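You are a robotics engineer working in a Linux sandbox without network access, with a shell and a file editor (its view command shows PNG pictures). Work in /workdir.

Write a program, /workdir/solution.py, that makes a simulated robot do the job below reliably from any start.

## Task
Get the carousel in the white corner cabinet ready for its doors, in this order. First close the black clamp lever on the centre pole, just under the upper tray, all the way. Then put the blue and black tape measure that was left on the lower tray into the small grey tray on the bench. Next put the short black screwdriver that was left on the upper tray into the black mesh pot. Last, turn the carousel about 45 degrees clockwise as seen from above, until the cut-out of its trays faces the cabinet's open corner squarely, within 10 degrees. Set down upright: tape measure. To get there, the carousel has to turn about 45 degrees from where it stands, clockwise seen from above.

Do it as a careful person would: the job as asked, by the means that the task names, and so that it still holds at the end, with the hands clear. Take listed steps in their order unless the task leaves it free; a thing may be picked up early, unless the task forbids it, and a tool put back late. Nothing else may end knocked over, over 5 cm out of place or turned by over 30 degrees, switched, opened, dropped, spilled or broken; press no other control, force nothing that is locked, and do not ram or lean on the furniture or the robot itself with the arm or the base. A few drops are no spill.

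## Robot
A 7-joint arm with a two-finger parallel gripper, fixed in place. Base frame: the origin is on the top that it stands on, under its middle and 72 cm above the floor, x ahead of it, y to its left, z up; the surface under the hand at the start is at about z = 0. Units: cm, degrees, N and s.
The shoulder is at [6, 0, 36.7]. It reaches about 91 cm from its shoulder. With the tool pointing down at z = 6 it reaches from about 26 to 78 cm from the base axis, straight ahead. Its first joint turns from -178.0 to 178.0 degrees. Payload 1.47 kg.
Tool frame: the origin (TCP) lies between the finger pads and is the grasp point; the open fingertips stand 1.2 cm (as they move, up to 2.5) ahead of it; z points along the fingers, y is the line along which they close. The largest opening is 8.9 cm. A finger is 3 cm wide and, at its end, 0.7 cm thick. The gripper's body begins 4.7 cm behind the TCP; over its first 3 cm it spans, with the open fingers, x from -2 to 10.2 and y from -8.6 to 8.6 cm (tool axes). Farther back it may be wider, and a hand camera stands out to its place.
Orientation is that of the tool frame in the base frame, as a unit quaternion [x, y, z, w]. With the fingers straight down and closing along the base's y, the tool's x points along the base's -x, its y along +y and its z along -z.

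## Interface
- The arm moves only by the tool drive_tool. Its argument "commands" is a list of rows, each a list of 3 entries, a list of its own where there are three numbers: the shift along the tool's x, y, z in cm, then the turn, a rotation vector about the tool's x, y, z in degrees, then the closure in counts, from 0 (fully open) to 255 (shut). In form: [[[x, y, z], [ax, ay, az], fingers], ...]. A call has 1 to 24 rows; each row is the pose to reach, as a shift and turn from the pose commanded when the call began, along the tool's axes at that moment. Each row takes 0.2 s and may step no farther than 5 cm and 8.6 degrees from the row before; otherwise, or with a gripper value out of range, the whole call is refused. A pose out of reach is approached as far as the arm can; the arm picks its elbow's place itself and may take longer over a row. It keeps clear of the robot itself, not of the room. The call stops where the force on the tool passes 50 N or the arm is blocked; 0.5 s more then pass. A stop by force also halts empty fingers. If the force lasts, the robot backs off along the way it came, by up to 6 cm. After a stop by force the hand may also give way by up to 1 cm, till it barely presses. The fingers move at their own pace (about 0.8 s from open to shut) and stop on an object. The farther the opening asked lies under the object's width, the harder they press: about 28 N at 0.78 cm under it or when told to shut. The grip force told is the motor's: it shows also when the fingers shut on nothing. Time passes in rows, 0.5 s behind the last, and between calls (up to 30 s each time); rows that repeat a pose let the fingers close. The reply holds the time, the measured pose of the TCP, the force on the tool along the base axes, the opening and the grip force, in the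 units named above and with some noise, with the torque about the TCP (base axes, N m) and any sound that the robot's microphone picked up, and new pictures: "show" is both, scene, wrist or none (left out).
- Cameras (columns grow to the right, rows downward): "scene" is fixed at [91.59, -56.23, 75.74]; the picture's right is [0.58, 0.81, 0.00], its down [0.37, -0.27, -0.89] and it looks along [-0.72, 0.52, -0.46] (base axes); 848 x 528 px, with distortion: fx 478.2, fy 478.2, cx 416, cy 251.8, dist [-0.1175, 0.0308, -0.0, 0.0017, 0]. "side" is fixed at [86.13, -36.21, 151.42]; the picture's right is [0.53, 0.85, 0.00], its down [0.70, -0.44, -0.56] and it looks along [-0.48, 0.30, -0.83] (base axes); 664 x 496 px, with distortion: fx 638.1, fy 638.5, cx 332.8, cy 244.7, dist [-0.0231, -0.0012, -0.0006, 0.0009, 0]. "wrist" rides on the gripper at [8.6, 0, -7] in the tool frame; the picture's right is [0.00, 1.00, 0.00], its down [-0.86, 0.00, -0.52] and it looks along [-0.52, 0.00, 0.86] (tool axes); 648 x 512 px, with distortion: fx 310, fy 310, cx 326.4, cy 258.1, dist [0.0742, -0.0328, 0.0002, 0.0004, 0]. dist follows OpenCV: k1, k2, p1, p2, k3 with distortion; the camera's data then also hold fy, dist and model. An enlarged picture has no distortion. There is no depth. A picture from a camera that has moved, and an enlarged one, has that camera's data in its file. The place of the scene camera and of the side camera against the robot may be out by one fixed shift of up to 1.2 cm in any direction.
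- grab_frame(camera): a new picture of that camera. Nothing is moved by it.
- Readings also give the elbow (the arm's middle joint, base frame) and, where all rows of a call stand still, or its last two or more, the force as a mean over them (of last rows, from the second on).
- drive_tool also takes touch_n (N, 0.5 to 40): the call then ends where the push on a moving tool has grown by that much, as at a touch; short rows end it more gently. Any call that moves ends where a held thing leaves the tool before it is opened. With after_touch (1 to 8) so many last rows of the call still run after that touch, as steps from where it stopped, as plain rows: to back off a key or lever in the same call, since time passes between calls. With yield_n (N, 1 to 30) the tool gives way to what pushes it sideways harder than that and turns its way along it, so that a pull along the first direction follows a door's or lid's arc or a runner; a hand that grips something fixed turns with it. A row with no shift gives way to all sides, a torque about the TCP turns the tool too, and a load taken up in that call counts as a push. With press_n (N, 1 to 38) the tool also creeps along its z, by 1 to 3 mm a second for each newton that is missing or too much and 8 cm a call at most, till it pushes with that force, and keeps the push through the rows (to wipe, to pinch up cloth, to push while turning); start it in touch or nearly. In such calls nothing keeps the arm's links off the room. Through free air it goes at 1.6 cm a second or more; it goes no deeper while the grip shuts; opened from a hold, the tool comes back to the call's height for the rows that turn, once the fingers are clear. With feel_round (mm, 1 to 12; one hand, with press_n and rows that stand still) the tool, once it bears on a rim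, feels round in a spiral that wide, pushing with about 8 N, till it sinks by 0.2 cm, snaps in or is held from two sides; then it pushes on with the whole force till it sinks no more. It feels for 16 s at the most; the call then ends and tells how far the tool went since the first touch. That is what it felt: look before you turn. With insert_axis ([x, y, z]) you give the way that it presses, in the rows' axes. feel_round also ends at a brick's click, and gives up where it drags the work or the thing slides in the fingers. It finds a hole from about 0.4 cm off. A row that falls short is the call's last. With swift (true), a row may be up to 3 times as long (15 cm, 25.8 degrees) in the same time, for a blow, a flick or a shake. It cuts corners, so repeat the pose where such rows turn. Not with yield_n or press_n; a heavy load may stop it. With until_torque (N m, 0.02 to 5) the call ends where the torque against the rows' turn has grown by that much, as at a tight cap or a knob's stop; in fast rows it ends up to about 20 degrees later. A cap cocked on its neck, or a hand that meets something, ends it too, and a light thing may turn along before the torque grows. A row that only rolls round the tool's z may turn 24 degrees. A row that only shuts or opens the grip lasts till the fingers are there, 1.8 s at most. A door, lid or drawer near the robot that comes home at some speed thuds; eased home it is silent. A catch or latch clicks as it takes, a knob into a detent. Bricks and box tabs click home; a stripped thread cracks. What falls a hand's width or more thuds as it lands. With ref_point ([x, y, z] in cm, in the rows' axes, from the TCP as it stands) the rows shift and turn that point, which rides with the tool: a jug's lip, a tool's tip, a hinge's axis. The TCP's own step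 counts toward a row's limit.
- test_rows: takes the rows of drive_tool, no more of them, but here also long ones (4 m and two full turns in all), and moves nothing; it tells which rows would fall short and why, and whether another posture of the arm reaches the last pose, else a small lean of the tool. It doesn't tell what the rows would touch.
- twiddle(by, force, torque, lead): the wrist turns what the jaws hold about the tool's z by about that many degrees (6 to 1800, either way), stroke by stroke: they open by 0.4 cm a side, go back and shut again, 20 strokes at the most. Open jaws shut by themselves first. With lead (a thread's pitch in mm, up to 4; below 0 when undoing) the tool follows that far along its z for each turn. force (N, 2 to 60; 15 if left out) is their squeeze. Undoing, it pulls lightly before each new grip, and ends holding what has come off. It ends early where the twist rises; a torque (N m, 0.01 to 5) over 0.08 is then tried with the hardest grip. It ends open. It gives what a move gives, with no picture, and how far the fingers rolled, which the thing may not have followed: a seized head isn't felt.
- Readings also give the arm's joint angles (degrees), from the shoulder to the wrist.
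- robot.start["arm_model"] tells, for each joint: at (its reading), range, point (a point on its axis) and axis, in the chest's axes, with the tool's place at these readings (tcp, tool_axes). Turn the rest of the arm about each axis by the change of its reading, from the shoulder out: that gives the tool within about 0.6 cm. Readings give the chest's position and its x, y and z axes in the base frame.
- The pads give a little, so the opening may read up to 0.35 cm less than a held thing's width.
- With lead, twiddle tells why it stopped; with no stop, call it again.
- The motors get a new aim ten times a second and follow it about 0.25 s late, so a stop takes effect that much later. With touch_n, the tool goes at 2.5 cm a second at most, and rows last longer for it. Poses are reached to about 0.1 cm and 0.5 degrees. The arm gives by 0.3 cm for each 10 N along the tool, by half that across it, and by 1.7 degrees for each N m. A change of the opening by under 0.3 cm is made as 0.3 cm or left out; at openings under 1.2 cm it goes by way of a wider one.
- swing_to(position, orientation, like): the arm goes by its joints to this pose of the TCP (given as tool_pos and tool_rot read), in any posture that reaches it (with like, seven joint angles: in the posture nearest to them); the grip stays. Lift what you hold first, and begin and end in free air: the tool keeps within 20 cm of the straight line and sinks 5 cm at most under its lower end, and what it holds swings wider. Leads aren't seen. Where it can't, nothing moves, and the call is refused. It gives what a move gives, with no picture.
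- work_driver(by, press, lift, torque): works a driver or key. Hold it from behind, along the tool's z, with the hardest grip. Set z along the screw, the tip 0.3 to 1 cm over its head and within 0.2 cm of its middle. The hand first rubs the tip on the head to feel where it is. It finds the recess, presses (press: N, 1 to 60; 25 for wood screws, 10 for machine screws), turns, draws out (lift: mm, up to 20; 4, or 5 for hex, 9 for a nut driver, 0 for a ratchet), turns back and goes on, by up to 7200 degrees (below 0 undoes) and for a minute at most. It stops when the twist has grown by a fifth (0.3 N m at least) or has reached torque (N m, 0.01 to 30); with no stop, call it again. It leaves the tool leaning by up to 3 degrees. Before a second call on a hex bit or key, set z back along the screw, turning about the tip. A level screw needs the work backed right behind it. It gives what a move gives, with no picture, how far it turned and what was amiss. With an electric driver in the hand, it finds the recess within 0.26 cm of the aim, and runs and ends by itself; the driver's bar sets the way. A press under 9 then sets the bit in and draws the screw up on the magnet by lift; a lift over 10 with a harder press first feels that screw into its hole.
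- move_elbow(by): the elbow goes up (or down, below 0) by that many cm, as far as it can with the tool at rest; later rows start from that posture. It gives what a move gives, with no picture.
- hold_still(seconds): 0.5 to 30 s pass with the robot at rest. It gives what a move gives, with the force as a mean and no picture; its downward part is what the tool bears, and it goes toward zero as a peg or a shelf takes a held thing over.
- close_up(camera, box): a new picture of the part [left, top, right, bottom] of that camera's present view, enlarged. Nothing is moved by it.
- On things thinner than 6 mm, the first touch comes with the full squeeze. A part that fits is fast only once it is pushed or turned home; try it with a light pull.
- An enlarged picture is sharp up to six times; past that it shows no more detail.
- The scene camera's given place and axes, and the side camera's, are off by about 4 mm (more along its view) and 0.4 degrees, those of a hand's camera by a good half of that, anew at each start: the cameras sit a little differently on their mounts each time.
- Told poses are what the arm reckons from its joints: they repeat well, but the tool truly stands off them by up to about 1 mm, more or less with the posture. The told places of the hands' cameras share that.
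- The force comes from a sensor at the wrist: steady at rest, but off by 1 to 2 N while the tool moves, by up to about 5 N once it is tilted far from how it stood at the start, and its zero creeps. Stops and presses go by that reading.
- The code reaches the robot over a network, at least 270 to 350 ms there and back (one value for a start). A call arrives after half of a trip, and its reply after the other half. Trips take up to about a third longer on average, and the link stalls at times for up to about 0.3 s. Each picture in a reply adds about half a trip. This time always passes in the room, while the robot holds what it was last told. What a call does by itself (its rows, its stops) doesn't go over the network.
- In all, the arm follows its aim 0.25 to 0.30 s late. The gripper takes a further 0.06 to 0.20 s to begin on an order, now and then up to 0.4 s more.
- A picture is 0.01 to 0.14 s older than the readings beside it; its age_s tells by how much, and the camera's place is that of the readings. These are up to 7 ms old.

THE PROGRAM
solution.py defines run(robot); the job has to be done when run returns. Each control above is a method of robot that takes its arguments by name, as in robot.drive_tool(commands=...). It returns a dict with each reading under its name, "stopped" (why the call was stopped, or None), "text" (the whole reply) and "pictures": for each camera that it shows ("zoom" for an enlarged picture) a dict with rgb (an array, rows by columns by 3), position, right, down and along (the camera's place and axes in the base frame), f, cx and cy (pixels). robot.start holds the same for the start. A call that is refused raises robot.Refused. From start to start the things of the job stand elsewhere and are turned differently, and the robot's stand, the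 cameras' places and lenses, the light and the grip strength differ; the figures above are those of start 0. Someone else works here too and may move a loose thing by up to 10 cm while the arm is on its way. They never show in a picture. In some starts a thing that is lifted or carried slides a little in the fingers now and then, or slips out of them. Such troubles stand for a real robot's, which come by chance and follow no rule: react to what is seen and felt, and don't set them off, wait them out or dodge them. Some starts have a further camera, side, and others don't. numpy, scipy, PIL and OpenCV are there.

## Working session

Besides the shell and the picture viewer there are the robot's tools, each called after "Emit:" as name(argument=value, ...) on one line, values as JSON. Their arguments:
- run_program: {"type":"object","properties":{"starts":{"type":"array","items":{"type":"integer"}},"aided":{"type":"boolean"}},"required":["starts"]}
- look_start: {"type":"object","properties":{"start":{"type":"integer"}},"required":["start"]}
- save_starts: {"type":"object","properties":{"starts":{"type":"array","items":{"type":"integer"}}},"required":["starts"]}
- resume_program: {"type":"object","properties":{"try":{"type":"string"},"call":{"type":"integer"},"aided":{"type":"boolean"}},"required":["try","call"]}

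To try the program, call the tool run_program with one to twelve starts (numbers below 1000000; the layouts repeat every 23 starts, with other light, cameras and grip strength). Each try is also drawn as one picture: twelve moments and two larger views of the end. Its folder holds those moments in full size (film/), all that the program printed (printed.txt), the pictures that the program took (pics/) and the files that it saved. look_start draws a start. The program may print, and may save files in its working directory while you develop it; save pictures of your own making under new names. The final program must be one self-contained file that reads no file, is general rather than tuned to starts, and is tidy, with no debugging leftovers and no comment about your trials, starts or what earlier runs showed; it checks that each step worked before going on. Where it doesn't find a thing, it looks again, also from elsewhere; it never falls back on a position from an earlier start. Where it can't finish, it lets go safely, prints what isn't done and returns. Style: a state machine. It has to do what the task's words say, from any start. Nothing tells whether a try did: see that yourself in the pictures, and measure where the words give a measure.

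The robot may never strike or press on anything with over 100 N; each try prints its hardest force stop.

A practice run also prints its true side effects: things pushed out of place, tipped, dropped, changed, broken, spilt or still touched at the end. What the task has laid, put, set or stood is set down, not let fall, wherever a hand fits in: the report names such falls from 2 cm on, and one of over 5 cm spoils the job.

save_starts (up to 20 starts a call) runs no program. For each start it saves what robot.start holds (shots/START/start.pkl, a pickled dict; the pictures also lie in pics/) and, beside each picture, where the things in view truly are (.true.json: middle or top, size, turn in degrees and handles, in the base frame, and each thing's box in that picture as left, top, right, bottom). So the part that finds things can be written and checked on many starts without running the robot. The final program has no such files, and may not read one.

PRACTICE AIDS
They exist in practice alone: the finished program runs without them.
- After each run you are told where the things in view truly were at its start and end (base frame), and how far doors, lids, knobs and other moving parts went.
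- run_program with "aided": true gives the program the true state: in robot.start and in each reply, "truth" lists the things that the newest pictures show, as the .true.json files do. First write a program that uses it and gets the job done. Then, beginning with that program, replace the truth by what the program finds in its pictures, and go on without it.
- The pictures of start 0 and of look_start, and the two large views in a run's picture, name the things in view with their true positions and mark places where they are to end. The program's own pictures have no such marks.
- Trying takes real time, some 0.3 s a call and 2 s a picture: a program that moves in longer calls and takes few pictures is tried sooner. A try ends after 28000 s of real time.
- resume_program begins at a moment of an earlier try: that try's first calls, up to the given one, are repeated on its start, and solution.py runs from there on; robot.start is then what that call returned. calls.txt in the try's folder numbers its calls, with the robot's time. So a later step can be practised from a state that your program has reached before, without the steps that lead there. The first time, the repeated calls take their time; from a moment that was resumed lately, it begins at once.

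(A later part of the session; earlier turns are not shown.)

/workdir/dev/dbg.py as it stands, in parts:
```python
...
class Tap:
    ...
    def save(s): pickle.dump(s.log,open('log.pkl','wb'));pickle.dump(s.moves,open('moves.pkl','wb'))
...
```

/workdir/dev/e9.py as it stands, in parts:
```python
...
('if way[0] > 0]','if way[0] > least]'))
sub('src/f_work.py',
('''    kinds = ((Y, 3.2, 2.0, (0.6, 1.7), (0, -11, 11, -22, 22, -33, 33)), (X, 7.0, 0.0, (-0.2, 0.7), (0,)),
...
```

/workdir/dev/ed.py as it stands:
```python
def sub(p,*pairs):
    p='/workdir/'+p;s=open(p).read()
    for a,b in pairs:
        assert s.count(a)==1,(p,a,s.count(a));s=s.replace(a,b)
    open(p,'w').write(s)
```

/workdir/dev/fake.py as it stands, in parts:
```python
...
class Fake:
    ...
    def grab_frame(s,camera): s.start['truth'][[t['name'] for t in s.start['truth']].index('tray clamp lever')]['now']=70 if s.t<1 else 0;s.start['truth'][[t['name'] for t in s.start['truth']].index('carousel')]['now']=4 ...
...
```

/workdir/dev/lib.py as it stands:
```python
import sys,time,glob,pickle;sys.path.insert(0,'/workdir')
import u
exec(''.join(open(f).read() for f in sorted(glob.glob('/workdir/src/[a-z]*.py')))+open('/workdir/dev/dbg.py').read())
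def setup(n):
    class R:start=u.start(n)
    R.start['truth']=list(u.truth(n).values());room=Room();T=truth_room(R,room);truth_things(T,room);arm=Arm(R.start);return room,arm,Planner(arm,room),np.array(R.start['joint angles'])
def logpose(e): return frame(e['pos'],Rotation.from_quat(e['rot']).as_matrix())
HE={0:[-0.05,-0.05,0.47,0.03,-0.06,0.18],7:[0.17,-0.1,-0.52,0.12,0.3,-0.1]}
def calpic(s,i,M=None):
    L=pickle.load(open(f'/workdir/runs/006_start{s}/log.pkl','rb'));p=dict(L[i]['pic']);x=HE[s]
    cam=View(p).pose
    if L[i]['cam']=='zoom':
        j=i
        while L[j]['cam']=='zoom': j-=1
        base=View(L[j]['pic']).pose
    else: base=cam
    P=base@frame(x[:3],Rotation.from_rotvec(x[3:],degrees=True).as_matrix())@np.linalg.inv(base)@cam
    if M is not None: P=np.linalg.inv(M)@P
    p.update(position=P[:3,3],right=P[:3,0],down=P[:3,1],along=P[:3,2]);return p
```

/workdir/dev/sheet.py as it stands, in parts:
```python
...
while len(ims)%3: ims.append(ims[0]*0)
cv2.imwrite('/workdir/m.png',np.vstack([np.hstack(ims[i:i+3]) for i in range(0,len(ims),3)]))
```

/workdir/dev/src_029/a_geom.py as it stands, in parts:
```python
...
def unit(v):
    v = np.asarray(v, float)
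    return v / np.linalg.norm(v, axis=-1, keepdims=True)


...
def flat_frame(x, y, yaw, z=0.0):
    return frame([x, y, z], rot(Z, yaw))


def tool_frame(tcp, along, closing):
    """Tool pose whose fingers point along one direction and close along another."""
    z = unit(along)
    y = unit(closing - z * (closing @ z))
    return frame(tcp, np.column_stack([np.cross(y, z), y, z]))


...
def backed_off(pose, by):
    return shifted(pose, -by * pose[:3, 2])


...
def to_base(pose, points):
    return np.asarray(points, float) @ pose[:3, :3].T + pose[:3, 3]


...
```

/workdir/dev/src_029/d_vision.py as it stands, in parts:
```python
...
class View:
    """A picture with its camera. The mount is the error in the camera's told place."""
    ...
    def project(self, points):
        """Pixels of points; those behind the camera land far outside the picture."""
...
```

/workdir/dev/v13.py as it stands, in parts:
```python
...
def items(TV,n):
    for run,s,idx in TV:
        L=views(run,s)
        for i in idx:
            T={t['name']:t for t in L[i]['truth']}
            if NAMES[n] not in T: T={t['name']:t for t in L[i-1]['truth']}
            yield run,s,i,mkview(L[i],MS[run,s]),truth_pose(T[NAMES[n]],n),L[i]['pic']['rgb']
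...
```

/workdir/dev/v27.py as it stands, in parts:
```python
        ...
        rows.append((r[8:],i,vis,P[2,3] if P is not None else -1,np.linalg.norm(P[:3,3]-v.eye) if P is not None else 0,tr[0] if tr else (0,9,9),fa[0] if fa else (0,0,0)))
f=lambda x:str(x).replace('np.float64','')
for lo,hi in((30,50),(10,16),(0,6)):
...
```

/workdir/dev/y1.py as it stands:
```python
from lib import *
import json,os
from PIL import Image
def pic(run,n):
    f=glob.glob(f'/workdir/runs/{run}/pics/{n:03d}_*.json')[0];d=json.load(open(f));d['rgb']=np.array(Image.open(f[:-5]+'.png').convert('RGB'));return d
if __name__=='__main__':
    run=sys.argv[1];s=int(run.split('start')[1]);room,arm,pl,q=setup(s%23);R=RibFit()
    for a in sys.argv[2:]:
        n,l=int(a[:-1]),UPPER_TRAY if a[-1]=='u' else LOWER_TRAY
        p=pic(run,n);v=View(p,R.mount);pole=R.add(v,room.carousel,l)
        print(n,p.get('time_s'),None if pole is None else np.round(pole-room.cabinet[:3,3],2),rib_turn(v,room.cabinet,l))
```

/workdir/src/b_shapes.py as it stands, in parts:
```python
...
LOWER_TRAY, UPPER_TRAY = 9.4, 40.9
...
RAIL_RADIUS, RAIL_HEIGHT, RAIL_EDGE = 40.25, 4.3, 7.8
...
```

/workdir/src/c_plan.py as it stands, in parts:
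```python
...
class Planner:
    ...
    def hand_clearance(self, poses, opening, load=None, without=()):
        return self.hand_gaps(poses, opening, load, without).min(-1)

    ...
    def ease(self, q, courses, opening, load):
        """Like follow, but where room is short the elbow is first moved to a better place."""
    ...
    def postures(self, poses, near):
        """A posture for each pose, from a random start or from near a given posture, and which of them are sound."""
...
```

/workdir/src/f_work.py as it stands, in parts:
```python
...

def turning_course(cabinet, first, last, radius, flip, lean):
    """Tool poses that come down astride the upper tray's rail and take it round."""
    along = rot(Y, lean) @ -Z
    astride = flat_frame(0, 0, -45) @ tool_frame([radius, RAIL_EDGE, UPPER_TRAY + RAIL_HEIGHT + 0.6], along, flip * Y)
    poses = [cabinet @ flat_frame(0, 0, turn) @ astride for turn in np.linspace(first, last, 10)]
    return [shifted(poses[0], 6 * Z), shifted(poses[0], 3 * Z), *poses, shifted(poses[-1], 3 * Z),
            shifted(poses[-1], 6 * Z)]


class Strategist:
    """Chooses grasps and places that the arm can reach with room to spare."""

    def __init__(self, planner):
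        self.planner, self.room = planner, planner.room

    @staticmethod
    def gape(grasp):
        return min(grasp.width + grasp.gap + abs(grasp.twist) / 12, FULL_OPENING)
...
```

Emit:
run_program(starts=[116], aided=true)

```text
start 116: the program ran to its end; ended at 360 s after 210 calls; force stops 0; side effects: none; picture: runs/031_start116/film.png
truly, at the start (base frame, cm): tray clamp lever middle [21.2, 55.9, 30.8], turned to 70.0 degrees (shut 0.0, open 70.0); tape measure middle [27.2, 28.7, 12.7], turned 118.0 degrees; grey fittings tray top [35.1, -39.3, 0.3], turned -160.0 degrees; stubby screwdriver middle [15.4, 41.4, 42.6], turned 62.0 degrees; pen pot middle [19.6, -26.2, 4.9], turned 43.0 degrees; carousel middle [25.9, 64.3, 16.2], turned to 45.0 degrees (shut 0.0, open 360.0); upper left door holder middle [31.2, 41.2, 82.1], turned to 18.0 degrees (shut 0.0, open 19.0)
truly, at the end (base frame, cm): tray clamp lever middle [23.8, 62.5, 31.4], turned to 0.0 degrees (shut 0.0, open 70.0); tape measure middle [35.2, -39.3, 3.7], turned -70.0 degrees; grey fittings tray top [35.1, -39.3, 0.3], turned -160.0 degrees; stubby screwdriver middle [18.5, -26.5, 5.2], turned 19.0 degrees; pen pot middle [19.6, -26.2, 4.9], turned 43.0 degrees; carousel middle [28.0, 65.3, 16.2], turned to 0.1 degrees (shut 0.0, open 360.0); upper right door holder middle [41.4, 44.7, 82.1], turned to 0.2 degrees (shut 0.0, open 19.0); upper left door holder middle [15.2, 44.6, 82.1], turned to 0.2 degrees (shut 0.0, open 19.0)
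truly, parts that move: tray clamp lever turns from 0 (shut) to 70 (open) degrees: 70 at the start, 0 to 70 on the way, 0 at the end; carousel turns from 0 (shut) to 360 (open) degrees: 45 at the start, 0.1 to 45.3 on the way, 0.1 at the end; upper left door holder turns from 0 (shut) to 19 (open) degrees: 18 at the start, 0.2 to 18 on the way, 0.2 at the end; upper carousel tray slides from 0 (shut) to 120 (open) mm: -70 at the start, -70 to -70 on the way, -70 at the end; screwdriver reverse button slides from 0 (shut) to 3 (open) mm: -0 at the start, -0 to -0 on the way, -0 at the end; screwdriver forward button slides from 0 (shut) to 3 (open) mm: -0 at the start, -0 to -0 on the way, -0 at the end; screwdriver bit holder turns from 0 (shut) to 360 (open) degrees: 0 at the start, 0 to 0 on the way, 0 at the end; lower left door holder turns from 0 (shut) to 19 (open) degrees: 18 at the start, 0.2 to 18 on the way, 0.2 at the end
    inhand [-0.71 -0.01  0.65] !!! slid
  setback: the hand met something on its way in
The job is done.
```

```bash
cd /workdir && cat > solution.py <<'E'
def run(robot):
    s=robot.start
    print({k:v for k,v in s.items() if k in('t','tool_pos','tool_rot','contact_force','torque','grip_width','joint angles','stopped','elbow')})
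    for i in range(2):
        seen={}
        for c in('wrist','scene'):
            r=robot.grab_frame(camera=c)
            for t in r.get('truth') or []: seen[t['name']]=t
        for n in('tape measure','carousel'):
            if n in seen: print(n,{k:v for k,v in seen[n].items() if k in('centre','yaw','tilt','now','foot_top_z')})
        r=robot.hold_still(seconds=2);print(r['contact_force'])
E
```

```text
(no output)
```

Emit:
resume_program(try="030_start116", call=57, aided=true)

```text
start 116: the program ran to its end; ended at 109 s after 6 calls; force stops 0; side effects: tape is still touched; picture: runs/032_start116/film.png
truly, at the start (base frame, cm): tray clamp lever middle [21.2, 55.9, 30.8], turned to 70.0 degrees (shut 0.0, open 70.0); tape measure middle [27.2, 28.7, 12.7], turned 118.0 degrees; grey fittings tray top [35.1, -39.3, 0.3], turned -160.0 degrees; stubby screwdriver middle [15.4, 41.4, 42.6], turned 62.0 degrees; pen pot middle [19.6, -26.2, 4.9], turned 43.0 degrees; carousel middle [25.9, 64.3, 16.2], turned to 45.0 degrees (shut 0.0, open 360.0); upper left door holder middle [31.2, 41.2, 82.1], turned to 18.0 degrees (shut 0.0, open 19.0)
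truly, at the end (base frame, cm): tray clamp lever middle [24.9, 59.2, 31.4], turned to 0.1 degrees (shut 0.0, open 70.0); tape measure middle [26.9, 29.5, 12.8], turned 117.0 degrees; grey fittings tray top [35.1, -39.3, 0.3], turned -160.0 degrees; stubby screwdriver middle [15.5, 41.4, 42.6], turned 62.0 degrees; pen pot middle [19.6, -26.2, 4.9], turned 43.0 degrees; carousel middle [25.9, 64.3, 16.2], turned to 45.2 degrees (shut 0.0, open 360.0); lower left door holder middle [31.3, 41.2, 5.4], turned to 18.0 degrees (shut 0.0, open 19.0); screwdriver forward button middle [19.4, 9.5, 4.3], slid to -0.0 (shut 0.0, open 0.3); screwdriver reverse button middle [21.1, 8.2, 4.3], slid to -0.0 (shut 0.0, open 0.3); screwdriver bit holder middle [15.3, 12.6, 2.1], turned to 0.0 degrees (shut 0.0, open 360.0); hex key middle [43.1, 19.1, 0.3], turned -25.0 degrees; cordless screwdriver middle [23.0, 6.8, 2.1], turned 53.0 degrees; screwdriver battery middle [29.0, 2.2, 2.1], turned 53.0 degrees; lower right door holder middle [49.3, 59.4, 5.4], turned to 18.0 degrees (shut 0.0, open 19.0); upper carousel tray middle [25.0, 65.4, 40.0], slid to -7.0 (shut 0.0, open 12.0)
truly, parts that move: tray clamp lever turns from 0 (shut) to 70 (open) degrees: 70 at the start, 0.1 to 70 on the way, 0.1 at the end; carousel turns from 0 (shut) to 360 (open) degrees: 45 at the start, 45 to 45.2 on the way, 45.2 at the end; upper left door holder turns from 0 (shut) to 19 (open) degrees: 18 at the start, 18 to 18 on the way, 18 at the end; upper carousel tray slides from 0 (shut) to 120 (open) mm: -70 at the start, -70 to -70 on the way, -70 at the end; screwdriver reverse button slides from 0 (shut) to 3 (open) mm: -0 at the start, -0 to -0 on the way, -0 at the end; screwdriver forward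 button slides from 0 (shut) to 3 (open) mm: -0 at the start, -0 to -0 on the way, -0 at the end; screwdriver bit holder turns from 0 (shut) to 360 (open) degrees: 0 at the start, 0 to 0 on the way, 0 at the end; lower left door holder turns from 0 (shut) to 19 (open) degrees: 18 at the start, 18 to 18 on the way, 18 at the end
{'stopped': None, 't': 101.1, 'tool_pos': [27.6, 28.14, 18.12], 'tool_rot': [0.458, 0.772, 0.225, -0.38], 'contact_force': [0.2, -0.8, -2.1], 'torque': [-0.02, -0.04, -0.02], 'grip_width': 3.19, 'joint angles': [-32.2, 4.8, 58.6, 151.7, 66.7, 54.2, -147.3], 'elbow': [12.81, 0.99, 65.69]}
tape measure {'centre': [26.9, 29.5, 12.8], 'yaw': 117.0, 'tilt': 0, 'foot_top_z': [9.5, 16.2]}
carousel {'centre': [25.9, 64.3, 16.2], 'now': 45.2}
[0.2, -0.6, -2.2]
tape measure {'centre': [26.9, 29.5, 12.8], 'yaw': 117.0, 'tilt': 0, 'foot_top_z': [9.4, 16.2]}
carousel {'centre': [25.9, 64.3, 16.2], 'now': 45.2}
[0.3, -0.7, -2.2]
```

Emit:
resume_program(try="030_start116", call=61, aided=true)

```text
start 116: the program ran to its end; ended at 116 s after 6 calls; force stops 0; side effects: tape is still touched; picture: runs/033_start116/film.png
truly, at the start (base frame, cm): tray clamp lever middle [21.2, 55.9, 30.8], turned to 70.0 degrees (shut 0.0, open 70.0); tape measure middle [27.2, 28.7, 12.7], turned 118.0 degrees; grey fittings tray top [35.1, -39.3, 0.3], turned -160.0 degrees; stubby screwdriver middle [15.4, 41.4, 42.6], turned 62.0 degrees; pen pot middle [19.6, -26.2, 4.9], turned 43.0 degrees; carousel middle [25.9, 64.3, 16.2], turned to 45.0 degrees (shut 0.0, open 360.0); upper left door holder middle [31.2, 41.2, 82.1], turned to 18.0 degrees (shut 0.0, open 19.0)
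truly, at the end (base frame, cm): tray clamp lever middle [25.7, 58.5, 31.4], turned to 0.1 degrees (shut 0.0, open 70.0); tape measure middle [38.5, 31.1, 17.3], turned 103.0 degrees; grey fittings tray top [35.1, -39.3, 0.3], turned -160.0 degrees; stubby screwdriver middle [20.5, 39.0, 42.6], turned 75.0 degrees; pen pot middle [19.6, -26.2, 4.9], turned 43.0 degrees; carousel middle [25.5, 63.7, 16.2], turned to 58.3 degrees (shut 0.0, open 360.0); hex key middle [43.1, 19.1, 0.3], turned -25.0 degrees; screwdriver reverse button middle [21.1, 8.2, 4.3], slid to -0.0 (shut 0.0, open 0.3); screwdriver forward button middle [19.4, 9.5, 4.3], slid to -0.0 (shut 0.0, open 0.3); cordless screwdriver middle [23.0, 6.8, 2.1], turned 53.0 degrees; screwdriver bit holder middle [15.3, 12.6, 2.1], turned to 0.0 degrees (shut 0.0, open 360.0); screwdriver battery middle [29.0, 2.2, 2.1], turned 53.0 degrees; lower right door holder middle [49.4, 64.2, 5.4], turned to 18.0 degrees (shut 0.0, open 19.0); upper carousel tray middle [24.4, 64.6, 40.0], slid to -7.0 (shut 0.0, open 12.0)
truly, parts that move: tray clamp lever turns from 0 (shut) to 70 (open) degrees: 70 at the start, 0.1 to 70 on the way, 0.1 at the end; carousel turns from 0 (shut) to 360 (open) degrees: 45 at the start, 45 to 58.3 on the way, 58.3 at the end; upper left door holder turns from 0 (shut) to 19 (open) degrees: 18 at the start, 18 to 18 on the way, 18 at the end; lower left door holder turns from 0 (shut) to 19 (open) degrees: 18 at the start, 18 to 18 on the way, 18 at the end; screwdriver forward button slides from 0 (shut) to 3 (open) mm: -0 at the start, -0 to -0 on the way, -0 at the end; screwdriver reverse button slides from 0 (shut) to 3 (open) mm: -0 at the start, -0 to -0 on the way, -0 at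 the end; screwdriver bit holder turns from 0 (shut) to 360 (open) degrees: 0 at the start, 0 to 0 on the way, 0 at the end; upper carousel tray slides from 0 (shut) to 120 (open) mm: -70 at the start, -70 to -70 on the way, -70 at the end
{'stopped': None, 't': 107.7, 'tool_pos': [38.45, 29.65, 22.65], 'tool_rot': [0.538, 0.73, 0.294, -0.301], 'contact_force': [0.0, -0.4, -2.4], 'torque': [-0.03, -0.01, -0.02], 'grip_width': 3.19, 'joint angles': [-31.5, 3.0, 56.5, 142.8, 72.3, 48.0, -140.1], 'elbow': [12.11, 1.39, 65.79]}
tape measure {'centre': [38.5, 31.1, 17.3], 'yaw': 103.0, 'tilt': 5, 'foot_top_z': [13.7, 20.9]}
carousel {'centre': [25.5, 63.7, 16.2], 'now': 58.3}
[0.1, -0.3, -2.2]
tape measure {'centre': [38.5, 31.1, 17.3], 'yaw': 103.0, 'tilt': 5, 'foot_top_z': [13.7, 20.9]}
carousel {'centre': [25.5, 63.7, 16.2], 'now': 58.3}
[0.2, -0.4, -2.2]
```

Emit:
resume_program(try="030_start116", call=86, aided=true)

```text
start 116: the program ran to its end; ended at 150 s after 6 calls; force stops 0; side effects: tape tipped; tape was dropped, not set down; tape measure was let fall 6 cm into its place; picture: runs/034_start116/film.png
truly, at the start (base frame, cm): tray clamp lever middle [21.2, 55.9, 30.8], turned to 70.0 degrees (shut 0.0, open 70.0); tape measure middle [27.2, 28.7, 12.7], turned 118.0 degrees; grey fittings tray top [35.1, -39.3, 0.3], turned -160.0 degrees; stubby screwdriver middle [15.4, 41.4, 42.6], turned 62.0 degrees; pen pot middle [19.6, -26.2, 4.9], turned 43.0 degrees; carousel middle [25.9, 64.3, 16.2], turned to 45.0 degrees (shut 0.0, open 360.0); upper left door holder middle [31.2, 41.2, 82.1], turned to 18.0 degrees (shut 0.0, open 19.0)
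truly, at the end (base frame, cm): tray clamp lever middle [25.7, 58.5, 31.4], turned to 0.1 degrees (shut 0.0, open 70.0); tape measure middle [35.2, 29.8, 11.0], turned 90.0 degrees; grey fittings tray top [35.1, -39.3, 0.3], turned -160.0 degrees; stubby screwdriver middle [20.5, 39.0, 42.6], turned 75.0 degrees; pen pot middle [19.6, -26.2, 4.9], turned 43.0 degrees; carousel middle [25.5, 63.7, 16.2], turned to 58.4 degrees (shut 0.0, open 360.0); fittings tray middle [35.1, -39.3, 2.3], turned -160.0 degrees; padded batten middle [53.4, -10.9, 2.3], turned -46.0 degrees; left door panel middle [72.2, -30.3, 6.0], turned 46.0 degrees; screwdriver battery middle [29.0, 2.2, 2.1], turned 53.0 degrees; padded batten middle [78.9, -36.4, 2.3], turned -44.0 degrees
truly, parts that move: tray clamp lever turns from 0 (shut) to 70 (open) degrees: 70 at the start, 0.1 to 70 on the way, 0.1 at the end; carousel turns from 0 (shut) to 360 (open) degrees: 45 at the start, 45 to 58.4 on the way, 58.4 at the end; upper left door holder turns from 0 (shut) to 19 (open) degrees: 18 at the start, 18 to 18 on the way, 18 at the end; lower left door holder turns from 0 (shut) to 19 (open) degrees: 18 at the start, 18 to 18 on the way, 18 at the end; screwdriver forward button slides from 0 (shut) to 3 (open) mm: -0 at the start, -0 to -0 on the way, -0 at the end; screwdriver reverse button slides from 0 (shut) to 3 (open) mm: -0 at the start, -0 to -0 on the way, -0 at the end; screwdriver bit holder turns from 0 (shut) to 360 (open) degrees: 0 at the start, 0 to 0 on the way, 0 at the end; upper carousel tray slides from 0 (shut) to 120 (open) mm: -70 at the start, -70 to -70 on the way, -70 at the end
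{'stopped': None, 't': 142.0, 'tool_pos': [34.48, -39.22, 7.43], 'tool_rot': [0.893, -0.078, 0.441, 0.038], 'contact_force': [-0.1, 0.7, -0.7], 'torque': [-0.08, -0.11, -0.08], 'grip_width': 0.0, 'joint angles': [-69.8, 31.7, 2.1, 132.1, 109.1, 44.5, -161.0], 'elbow': [13.01, -18.61, 58.89]}
tape measure {'centre': [35.2, 29.8, 11.0], 'yaw': 90.0, 'tilt': 90, 'foot_top_z': [9.4, 12.6]}
carousel {'centre': [25.5, 63.7, 16.2], 'now': 58.4}
[-0.1, 0.8, -0.7]
tape measure {'centre': [35.2, 29.8, 11.0], 'yaw': 90.0, 'tilt': 90, 'foot_top_z': [9.4, 12.6]}
carousel {'centre': [25.5, 63.7, 16.2], 'now': 58.4}
[0.0, 0.8, -0.6]
```

```bash
cd /workdir && cat src/[a-h]*.py > solution.py && cd dev && cat > y2.py <<'E'
import os
from lib import *
from multiprocessing import Pool
cv2.setNumThreads(1)
def one(a):
    n,turn=a
    room,arm,pl,q0=setup(n);room.lever_opening=0;room.turn=turn;room.things={}
    opts=[(r,f,l) for r in (33,29,26,23,20) for f in(1,-1) for l in (0,15,30,45,60)]
    o='L%d turn %d: '%(n,turn)
    for last in (-0.7,turn/2,turn-15):
        C=np.array([turning_course(room.cabinet,turn,last,*x) for x in opts])
        hr=np.minimum(pl.hand_clearance(C[:,[0,-1]],4.0).min(1)-1,pl.hand_clearance(C[:,2],4.0)-0.3)
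        good=np.nonzero(hr>0)[0];idx=np.repeat(good,24);qq,ok=pl.postures(C[idx,0],q0)
        f,l,rm=pl.ease(qq[ok],C[idx[ok]],4.0,None);k=np.argsort(-rm)
        best={}
        for i in k:
            if rm[i]>0: best.setdefault(opts[idx[ok][i]],round(rm[i],1))
        o+='\n   to %.0f hand %d n>0 %d best %s'%(last,len(good),(rm>0).sum(),list(best.items())[:6])
    return o.replace('np.float64','')
if __name__=='__main__':
    print({n:np.round(setup(n)[0].cabinet[:2,3],1).tolist() for n in range(23)})
    for r in Pool(2).imap(one,[(n,t) for n in (1,0) for t in (45,62,80,100,-20)]): print(r,flush=True)
E
OMP_NUM_THREADS=1 python3 y2.py
```

```text
{0: [21.2, 69.3], 1: [28.3, 62.2], 2: [24.7, 65.8], 3: [21.2, 69.3], 4: [21.2, 69.3], 5: [24.7, 65.8], 6: [21.2, 69.3], 7: [28.3, 62.2], 8: [21.2, 69.3], 9: [21.2, 69.3], 10: [28.3, 62.2], 11: [24.7, 65.8], 12: [21.2, 69.3], 13: [17.7, 72.8], 14: [64.0, 39.0], 15: [21.2, 69.3], 16: [28.3, 62.2], 17: [28.3, 62.2], 18: [64.0, 34.0], 19: [21.2, 69.3], 20: [21.2, 69.3], 21: [28.3, 62.2], 22: [21.2, 69.3]}
L1 turn 45: 
   to -1 hand 20 n>0 8 best [((20, 1, 30), (1.6)), ((26, 1, 15), (0.5))]
   to 22 hand 33 n>0 180 best [((29, 1, 30), (8.0)), ((33, 1, 30), (8.0)), ((26, 1, 45), (7.9)), ((33, 1, 15), (7.3)), ((23, 1, 45), (7.2)), ((20, 1, 45), (6.9))]
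   to 30 hand 33 n>0 189 best [((29, 1, 30), (8.0)), ((23, 1, 45), (7.6)), ((33, 1, 15), (7.3)), ((20, 1, 45), (6.9)), ((26, 1, 30), (6.9)), ((26, 1, 45), (6.7))]
L1 turn 62: 
   to -1 hand 20 n>0 0 best []
   to 31 hand 24 n>0 40 best [((20, 1, 30), (1.6)), ((23, 1, 30), (1.4)), ((29, 1, 15), (0.5)), ((26, 1, 15), (0.5)), ((26, -1, 15), (0.5))]
   to 47 hand 24 n>0 45 best [((20, 1, 30), (1.7)), ((23, 1, 30), (1.4)), ((29, 1, 15), (0.5)), ((26, -1, 15), (0.5)), ((26, 1, 15), (0.5))]
L1 turn 80: 
   to -1 hand 20 n>0 0 best []
   to 40 hand 20 n>0 0 best []
   to 65 hand 20 n>0 0 best []
L1 turn 100: 
   to -1 hand 20 n>0 0 best []
   to 50 hand 25 n>0 0 best []
   to 85 hand 20 n>0 0 best []
L1 turn -20: 
   to -1 hand 20 n>0 0 best []
   to -10 hand 20 n>0 0 best []
   to -35 hand 20 n>0 0 best []
L0 turn 45: 
   to -1 hand 20 n>0 9 best [((20, 1, 30), (1.6)), ((26, 1, 15), (0.5)), ((23, 1, 30), (0.4))]
   to 22 hand 33 n>0 146 best [((26, 1, 45), (8.2)), ((23, 1, 45), (7.4)), ((29, 1, 30), (7.3)), ((33, 1, 15), (7.2)), ((20, 1, 45), (6.9)), ((26, 1, 30), (6.4))]
   to 30 hand 33 n>0 172 best [((29, 1, 30), (9.7)), ((33, 1, 30), (9.6)), ((23, 1, 45), (7.9)), ((26, 1, 45), (7.9)), ((26, 1, 30), (6.9)), ((33, 1, 45), (5.8))]
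L0 turn 62: 
   to -1 hand 20 n>0 0 best []
   to 31 hand 24 n>0 38 best [((20, 1, 30), (1.6)), ((23, 1, 30), (1.4)), ((29, 1, 15), (0.5)), ((26, 1, 15), (0.5)), ((26, -1, 15), (0.4))]
   to 47 hand 24 n>0 44 best [((20, 1, 30), (1.6)), ((23, 1, 30), (1.4)), ((29, 1, 15), (0.5)), ((26, -1, 15), (0.5)), ((26, 1, 15), (0.5))]
L0 turn 80: 
   to -1 hand 20 n>0 0 best []
   to 40 hand 20 n>0 0 best []
   to 65 hand 20 n>0 0 best []
L0 turn 100: 
   to -1 hand 20 n>0 0 best []
   to 50 hand 25 n>0 0 best []
   to 85 hand 20 n>0 0 best []
L0 turn -20: 
   to -1 hand 20 n>0 0 best []
   to -10 hand 20 n>0 0 best []
   to -35 hand 20 n>0 0 best []
```

```bash
cd /workdir && tail -22 runs/031_start116/full.txt | cut -c1-170; cd dev && cat > y3.py <<'E'
from y1 import *
room,arm,pl,q=setup(1)
ims=[]
for run,n,turn,lev in(('030_start116',68,45,LOWER_TRAY),('030_start116',163,62,UPPER_TRAY)):
    p=pic(run,n);v=View(p);im=p['rgb'].copy();im=cv2.resize(im,None,fx=2,fy=2,interpolation=cv2.INTER_CUBIC);im=(255*(im/255)**.7).astype(np.uint8)
    E=room.cabinet@flat_frame(0,0,turn-45)
    for r in range(14,37,3):
        x,y=(2*v.project(to_base(E,[r,RAIL_EDGE,lev+RAIL_HEIGHT]))+.5).astype(int);cv2.circle(im,(x,y),2,(255,0,0),-1);cv2.putText(im,str(r),(x+12,y),0,.5,(255,255,0),1)
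    ims.append(im[:,500:] if n==68 else im[:,300:1096])
Image.fromarray(np.hstack(ims)).save('/workdir/m.png')
E
python3 y3.py
```

```text
    study True
    cab [28.31 62.28] yaw -89.91 turn 43.00 mount [ 0.13  0.08 -0.44  0.11  0.2  -0.02] true [28.3, 62.2] 43.3
turn: turn_carousel
  #195 drive 322.3 1 [32.08, 22.84, 61.83] F [0.2, -0.7, 0.2] w 4.0 0.1  
  #196 swing 325.3 [-66, 48, 131, 104, -11, 90, -51] dev 1.4 [32.55, 26.35, 56.34] 4.0 [0.0, -0.6, 0.3]  
  #197 swing 327.3 [-30, 54, 123, 97, -46, 96, -1] dev 2.0 [35.21, 36.07, 51.77] 4.0 [0.0, -0.4, -0.1]  
  #198 drive 330.8 5 [35.3, 35.97, 45.86] F [-0.2, -0.7, 0.1] w 4.0 0.1  
  #199 drive 332.2 1 [35.29, 35.97, 45.86] F [-0.2, -0.5, 0.1] w 1.33 0.1  
  #200 drive 338.6 24 [22.14, 35.82, 45.73] F [-0.2, -0.3, -0.4] w 1.33 0.1  
  #201 drive 340.8 6 [19.23, 36.77, 45.8] F [-2.0, 3.0, -0.5] w 1.36 1.2  
  #202 drive 346.5 24 [15.31, 38.44, 45.77] F [0.0, -0.5, 0.0] w 1.33 0.2  
  #203 drive 347.9 1 [15.32, 38.43, 45.77] F [-0.1, -0.4, -0.1] w 4.0 0.0  
  #204 drive 350.0 6 [15.31, 38.37, 52.86] F [-0.2, -0.3, -0.2] w 4.0 0.0  
turn: check_turn
  #205 swing 352.6 [-38, 44, 140, 111, -20, 104, 72] dev 0.1 [12.38, 30.08, 50.86] 4.0 [-0.4, -0.7, 0.2]  
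  #206 swing 354.2 [-45, 41, 139, 102, -15, 104, 88] dev 0.3 [16.3, 30.48, 56.02] 4.0 [-0.4, -0.8, 0.0]  
  #207 swing 355.6 [-51, 39, 138, 92, -10, 105, 103] dev 0.6 [20.36, 29.82, 61.51] 4.0 [0.1, -0.7, 0.5]  
  #208 swing 357.3 [-71, 28, 137, 77, -1, 102, 135] dev 0.9 [28.86, 28.55, 69.81] 4.0 [0.2, -0.6, 0.0]  
  #209 drive 358.9 1 [28.81, 28.64, 69.86] F [-0.1, -0.6, 0.1] w 8.87 0.0  
    study True
    cab [28.3  62.27] yaw -89.91 turn -0.50 mount [ 0.13  0.09 -0.44  0.12  0.2  -0.02] true [28.3, 62.2] 0.1
The job is done.
```

View /workdir/m.png

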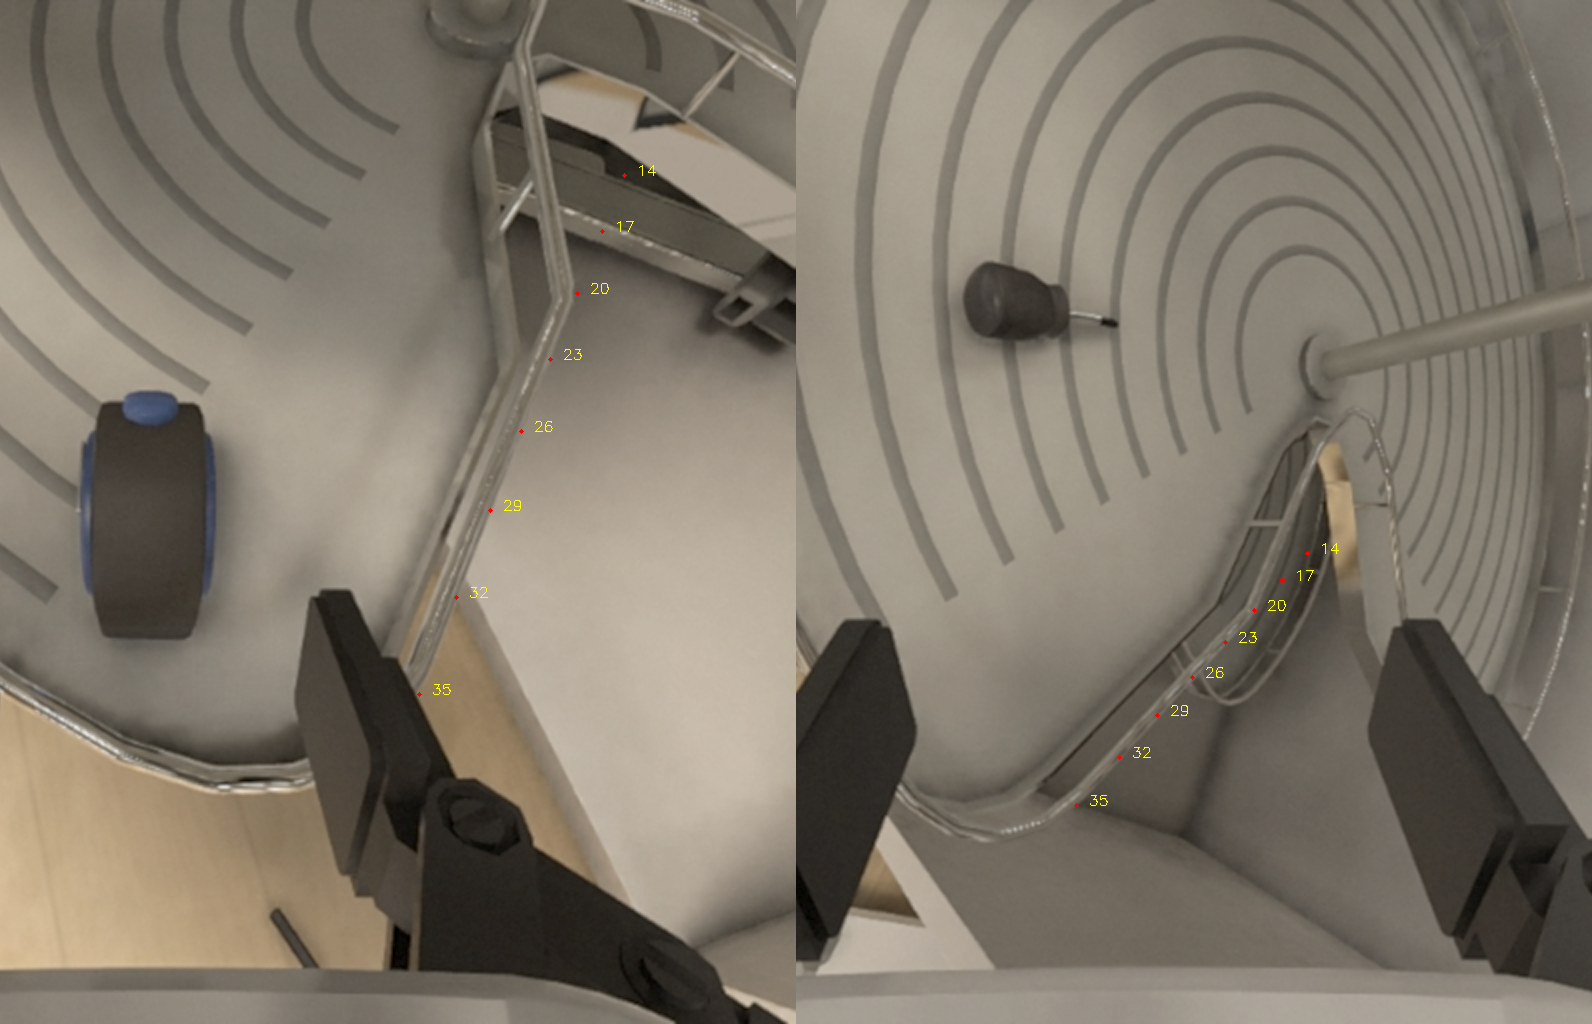

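```bash
cd /workdir && python3 - <<'E'
import sys;sys.path.insert(0,'dev')
from ed import sub
s=open('src/f_work.py').read()
a=s.index('def turning_course');b=s.index('class Strategist')
s=s[:a]+'''def turning_course(cabinet, first, last, radius, flip, height):
    """Tool poses that come astride the upper tray's rail and take it round.

    The fingers point away from a place at the given height before the open corner, so the arm stays out there.
    """
    poses = []
    for turn in np.linspace(first, last, 10):
        edge = cabinet @ flat_frame(0, 0, turn - 45)
        rail = to_base(edge, [radius, RAIL_EDGE, UPPER_TRAY + RAIL_HEIGHT])
        along = unit(rail - to_base(cabinet, [70, 0, height]))
        poses.append(tool_frame(rail - 0.6 * along, along, flip * np.cross(along, edge[:3, 0])))
    return [*(backed_off(poses[0], by) for by in (6, 3)), *poses, *(backed_off(poses[-1], by) for by in (3, 6))]


'''+s[b:]
open('src/f_work.py','w').write(s)
E
cd dev && cat > y2.py <<'E'
import os
from lib import *
from multiprocessing import Pool
cv2.setNumThreads(1)
def one(a):
    n,turn=a
    room,arm,pl,q0=setup(n);room.lever_opening=0;room.turn=turn;room.things={}
    opts=[(r,f,l) for r in (32,29,22) for f in(1,-1) for l in (240,180,140,115,95)]
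    o='L%d turn %d: '%(n,turn)
    for last in (-0.7,turn/2):
        C=np.array([turning_course(room.cabinet,turn,last,*x) for x in opts])
        hr=np.minimum(pl.hand_clearance(C[:,[0,-1]],4.0).min(1)-1,pl.hand_clearance(C[:,2],4.0)-0.3)
        good=np.nonzero(hr>0)[0];idx=np.repeat(good,24);qq,ok=pl.postures(C[idx,0],q0)
        f,l,rm=pl.ease(qq[ok],C[idx[ok]],4.0,None);k=np.argsort(-rm)
        best={}
        for i in k:
            if rm[i]>0: best.setdefault(opts[idx[ok][i]],round(rm[i],1))
        o+='\n   to %.0f hand %d n>0 %d best %s'%(last,len(good),(rm>0).sum(),' '.join('%d/%d/%d:%.1f'%(*a,b) for a,b in list(best.items())[:12]))
    return o.replace('np.float64','')
if __name__=='__main__':
    for r in Pool(2).imap(one,[(n,t) for n in (1,13,14) for t in (45,62,80,100,-20)]): print(r,flush=True)
E
OMP_NUM_THREADS=1 python3 y2.py
```

```text
L1 turn 45: 
   to -1 hand 22 n>0 163 best 22/-1/115:8.1 29/-1/95:6.9 22/-1/95:6.3 32/-1/95:6.1 29/-1/115:5.7 32/-1/115:4.4 29/-1/180:4.2 22/-1/140:4.1 29/-1/140:4.1 32/-1/140:3.3 32/-1/180:2.7 32/1/115:2.7
   to 22 hand 28 n>0 187 best 22/-1/115:8.5 32/-1/115:8.3 32/-1/180:8.1 29/-1/95:7.8 32/-1/140:7.5 22/-1/95:7.4 32/-1/95:7.2 29/-1/115:7.1 29/-1/140:6.1 29/-1/180:5.8 32/1/95:5.8 29/1/95:5.7
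L1 turn 62: 
   to -1 hand 21 n>0 131 best 29/-1/95:6.9 22/-1/115:6.7 29/-1/115:5.7 32/-1/95:5.3 22/-1/95:5.0 29/-1/140:4.9 32/-1/115:4.4 22/-1/140:3.4 32/-1/140:3.3 32/-1/180:2.7 29/-1/180:2.5 32/-1/240:1.8
   to 31 hand 27 n>0 198 best 22/-1/115:7.4 32/-1/95:7.1 32/1/95:6.5 29/-1/115:5.8 29/1/115:5.8 32/1/115:5.5 29/-1/95:5.5 32/-1/115:5.4 22/-1/95:5.0 29/1/140:5.0 29/-1/140:4.9 32/1/140:4.3
L1 turn 80: 
   to -1 hand 11 n>0 40 best 29/-1/180:2.0 22/-1/140:2.0 29/-1/115:1.2 29/-1/140:1.2 29/-1/240:0.9 32/-1/240:0.1
   to 40 hand 11 n>0 56 best 29/-1/180:2.0 22/1/140:2.0 22/-1/140:2.0 29/-1/115:1.2 29/-1/140:1.2 29/-1/240:0.9 32/-1/240:0.1
L1 turn 100: 
   to -1 hand 12 n>0 24 best 29/-1/140:1.1 22/-1/140:1.1 29/-1/180:0.5
   to 50 hand 13 n>0 30 best 29/-1/140:1.4 22/1/140:1.1 22/-1/140:1.1 29/-1/180:0.5
L1 turn -20: 
   to -1 hand 11 n>0 27 best 22/-1/140:2.7 22/1/140:2.7 29/-1/180:2.0 29/-1/140:1.2 29/-1/240:0.8 32/-1/240:0.5
   to -10 hand 10 n>0 29 best 22/1/140:2.7 22/-1/140:2.7 29/-1/180:2.0 29/-1/140:1.2 29/-1/240:0.7
L13 turn 45: 
   to -1 hand 22 n>0 109 best 29/-1/95:7.2 22/-1/95:6.3 32/-1/95:6.0 29/-1/115:5.9 22/-1/115:5.7 29/-1/140:5.4 32/-1/115:4.7 22/-1/140:4.1 32/-1/140:3.5 29/-1/180:3.2 32/-1/180:2.8 22/1/140:2.1
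   to 22 hand 28 n>0 147 best 29/-1/95:10.1 32/-1/95:8.7 29/-1/115:8.6 22/-1/115:8.5 32/-1/180:7.9 22/-1/95:7.9 32/-1/115:7.7 32/-1/140:7.1 29/-1/180:5.8 32/-1/240:5.7 29/1/115:4.6 22/-1/140:4.5
L13 turn 62: 
   to -1 hand 21 n>0 93 best 29/-1/95:6.7 32/-1/95:6.0 22/-1/95:5.6 29/-1/115:5.4 22/-1/115:5.0 32/-1/115:4.7 29/-1/140:3.5 32/-1/140:3.5 22/-1/140:3.4 32/-1/180:2.2 29/-1/180:2.2 29/-1/240:0.6
   to 31 hand 27 n>0 166 best 29/-1/95:6.7 22/-1/115:6.5 32/-1/95:5.8 29/-1/115:5.6 32/1/95:5.6 32/-1/115:5.3 22/-1/95:5.3 32/1/115:4.6 32/-1/140:4.1 29/-1/180:3.9 29/1/115:3.8 32/-1/180:3.3
L13 turn 80: 
   to -1 hand 11 n>0 24 best 22/-1/140:2.0 29/-1/140:1.2 29/-1/115:1.2
   to 40 hand 11 n>0 29 best 22/-1/140:2.0 22/1/140:2.0 29/-1/115:1.2 29/-1/140:1.2
L13 turn 100: 
   to -1 hand 12 n>0 7 best 22/-1/140:1.1
   to 50 hand 13 n>0 20 best 22/-1/140:1.1 22/1/140:1.1
L13 turn -20: 
   to -1 hand 11 n>0 19 best 22/-1/140:2.7 22/1/140:2.7 29/-1/180:2.0 29/-1/140:1.3 32/-1/240:0.6
   to -10 hand 10 n>0 16 best 22/1/140:2.7 22/-1/140:2.7 29/-1/180:2.0 29/-1/140:1.3 32/-1/240:0.6
L14 turn 45: 
   to -1 hand 22 n>0 155 best 22/-1/115:6.3 29/-1/95:5.9 29/-1/115:5.9 32/-1/95:5.7 22/-1/95:5.5 29/-1/140:5.3 32/-1/115:4.5 29/-1/180:4.2 22/-1/140:4.1 32/-1/140:3.5 29/1/95:3.4 32/-1/180:2.8
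   to 22 hand 28 n>0 168 best 32/1/95:8.0 32/-1/180:7.9 22/-1/95:7.6 22/-1/115:6.3 32/-1/115:5.9 29/-1/180:5.8 29/-1/95:5.7 32/-1/240:5.6 32/-1/140:5.6 29/-1/115:5.5 29/-1/140:5.4 32/-1/95:5.4
L14 turn 62: 
   to -1 hand 21 n>0 131 best 29/-1/95:5.6 22/-1/115:5.5 32/-1/95:5.5 29/-1/115:5.4 29/-1/140:5.0 22/-1/95:4.9 32/-1/115:4.5 29/-1/180:3.8 32/-1/140:3.5 22/-1/140:3.4 32/-1/180:2.8 32/-1/240:1.8
   to 31 hand 27 n>0 180 best 29/-1/95:6.6 22/-1/115:5.6 29/-1/115:5.5 22/-1/95:5.5 32/-1/95:5.4 32/-1/115:5.4 29/-1/140:5.0 32/1/115:4.8 32/1/95:4.6 32/-1/140:4.2 29/-1/180:3.8 29/1/115:3.5
L14 turn 80: 
   to -1 hand 11 n>0 29 best 22/-1/140:2.0 29/-1/140:1.2 29/-1/115:1.2 29/-1/180:0.4
   to 40 hand 11 n>0 52 best 22/1/140:2.0 22/-1/140:2.0 29/-1/115:1.2 29/-1/140:1.2 29/-1/240:0.9 29/-1/180:0.4 32/-1/240:0.2
L14 turn 100: 
   to -1 hand 12 n>0 7 best 22/-1/140:1.1
   to 50 hand 13 n>0 31 best 22/1/140:1.1 22/-1/140:1.1 29/-1/140:1.1 29/-1/180:0.5
L14 turn -20: 
   to -1 hand 11 n>0 35 best 22/-1/140:2.7 22/1/140:2.7 29/-1/180:2.0 29/-1/140:1.3 29/-1/240:0.8 32/-1/240:0.6
   to -10 hand 10 n>0 32 best 22/-1/140:2.7 22/1/140:2.7 29/-1/180:2.0 29/-1/140:1.3 29/-1/240:0.7 32/-1/240:0.5
```

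```bash
cd /workdir && grep -n -B14 -A22 "met something" runs/031_start116/full.txt | cut -c1-170
```

```text
143-  #123 swing 209.9 [-49, 36, 116, 96, 8, 92, -115] dev 2.2 [26.59, 35.27, 56.66] 5.8 [0.0, -0.7, 0.7]  
144-  #124 swing 211.3 [-56, 35, 118, 89, 7, 95, -129] dev 0.7 [30.52, 31.98, 61.3] 5.8 [0.0, -0.5, 0.6]  
145-  #125 swing 213.5 [-62, 35, 121, 82, 6, 98, -143] dev 7.5 [33.59, 27.74, 65.69] 5.8 [0.1, -0.6, 0.4]  
146-  #126 swing 214.7 [-62, 35, 121, 82, 6, 98, -143] dev 4.8 [33.6, 27.76, 65.69] 5.8 [0.2, -0.6, 0.6]  
147-  #127 drive 216.1 1 [33.59, 27.76, 65.69] F [0.2, -0.5, 0.4] w 8.87 0.0  
148-    study True
149-    cab [28.31 62.28] yaw -89.91 turn 45.00 mount [ 0.13  0.08 -0.43  0.12  0.2  -0.02] true [28.3, 62.2] 45.3
150-    spot driver [15.4 41.4 42.2] 79 score 0.79 err [0.04 0.13 0.  ] yaw -1.7 tilt 0
151-    grasp w 3.5 twist 0 flat False lean 16 cam -1.0 staged False 1.5s
152-  #130 drive 221.4 1 [33.59, 27.75, 65.68] F [0.1, -0.6, 0.6] w 6.48 0.1  
153-  #131 swing 223.2 [-67, 38, 157, 120, -18, 80, -166] dev 6.5 [14.24, 35.33, 51.79] 6.48 [-0.5, 0.1, -0.3]  
154-    spot driver [15.4 41.3 42.2] 80 score 0.80 err [-0.02 -0.04  0.  ] yaw -1.0 tilt 0
155-  #133 drive 228.0 9 [14.56, 36.88, 45.59] F [-0.5, -1.3, 2.4] w 6.51 0.5 stopped in row 8: the force on the tool changed by as much a 
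156-  #134 drive 230.0 6 [14.21, 35.05, 51.86] F [-0.1, -0.2, 0.3] w 6.48 0.0  
157:  setback: the hand met something on its way in
158-driver: pick
159-  #135 swing 231.8 [-62, 44, 138, 108, -10, 87, -137] dev 3.8 [23.77, 31.9, 56.63] 6.48 [0.6, -0.5, 0.2]  
160-  #136 swing 233.2 [-74, 43, 128, 96, 8, 89, -117] dev 2.7 [33.69, 25.18, 63.59] 6.48 [0.3, -1.1, 0.4]  
161-  #137 drive 234.7 1 [33.71, 25.21, 63.54] F [0.4, -0.7, 0.1] w 8.87 0.1  
162-    study True
163-    cab [28.31 62.28] yaw -89.91 turn 43.00 mount [ 0.13  0.08 -0.44  0.11  0.2  -0.02] true [28.3, 62.2] 43.3
164-    spot driver [18.7 42.3 42.2] 90 score 0.78 err [0.03 0.11 0.  ] yaw -2.0 tilt 0
165-    grasp w 3.5 twist 0 flat False lean 24 cam -1.0 staged False 1.4s
166-  #140 drive 239.8 1 [33.71, 25.2, 63.56] F [0.4, -0.6, 0.3] w 6.48 0.1  
167-  #141 swing 241.8 [-44, 57, 142, 124, -38, 82, -166] dev 2.4 [18.66, 35.02, 51.56] 6.48 [0.1, -0.5, 0.2]  
168-    spot driver [18.6 42.1 42.2] 90 score 0.76 err [-0.06 -0.12  0.  ] yaw -1.6 tilt 0
169-  #143 drive 246.8 9 [18.67, 38.02, 44.22] F [0.3, -0.3, 0.1] w 6.48 0.0  
170-  #144 drive 248.5 1 [18.68, 38.02, 44.23] F [0.4, -0.3, 0.2] w 3.56 27.9  
171-  #145 drive 250.5 6 [18.64, 38.03, 47.47] F [0.0, -0.5, -1.0] w 3.56 27.7  
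172-driver: place
173-  #146 swing 253.6 [-41, 58, 135, 124, -45, 76, -162] dev 0.6 [22.6, 37.93, 48.87] 3.56 [-0.1, -0.3, -0.9]  
174-  #147 swing 254.7 [-43, 58, 134, 121, -47, 77, -160] dev 0.5 [26.51, 37.4, 50.17] 3.56 [-0.1, -0.4, -0.4]  
175-  #148 swing 255.8 [-45, 57, 133, 118, -49, 78, -159] dev 0.4 [30.56, 36.51, 51.52] 3.56 [-0.2, -0.4, -0.7]  
176-  #149 swing 257.0 [-47, 57, 132, 115, -50, 78, -158] dev 0.3 [34.57, 35.18, 52.73] 3.56 [0.3, -0.2, -0.8]  
177-  #150 swing 258.1 [-49, 58, 130, 114, -51, 81, -158] dev 0.4 [37.45, 33.03, 51.66] 3.56 [0.2, -0.1, -0.9]  
178-  #151 swing 259.2 [-51, 58, 128, 114, -51, 84, -158] dev 0.5 [39.7, 30.14, 49.2] 3.56 [0.4, 0.3, -1.1]  
179-  #152 swing 260.3 [-54, 59, 126, 114, -51, 87, -158] dev 0.4 [41.57, 26.99, 46.88] 3.56 [0.2, -0.1, -0.8]  
```

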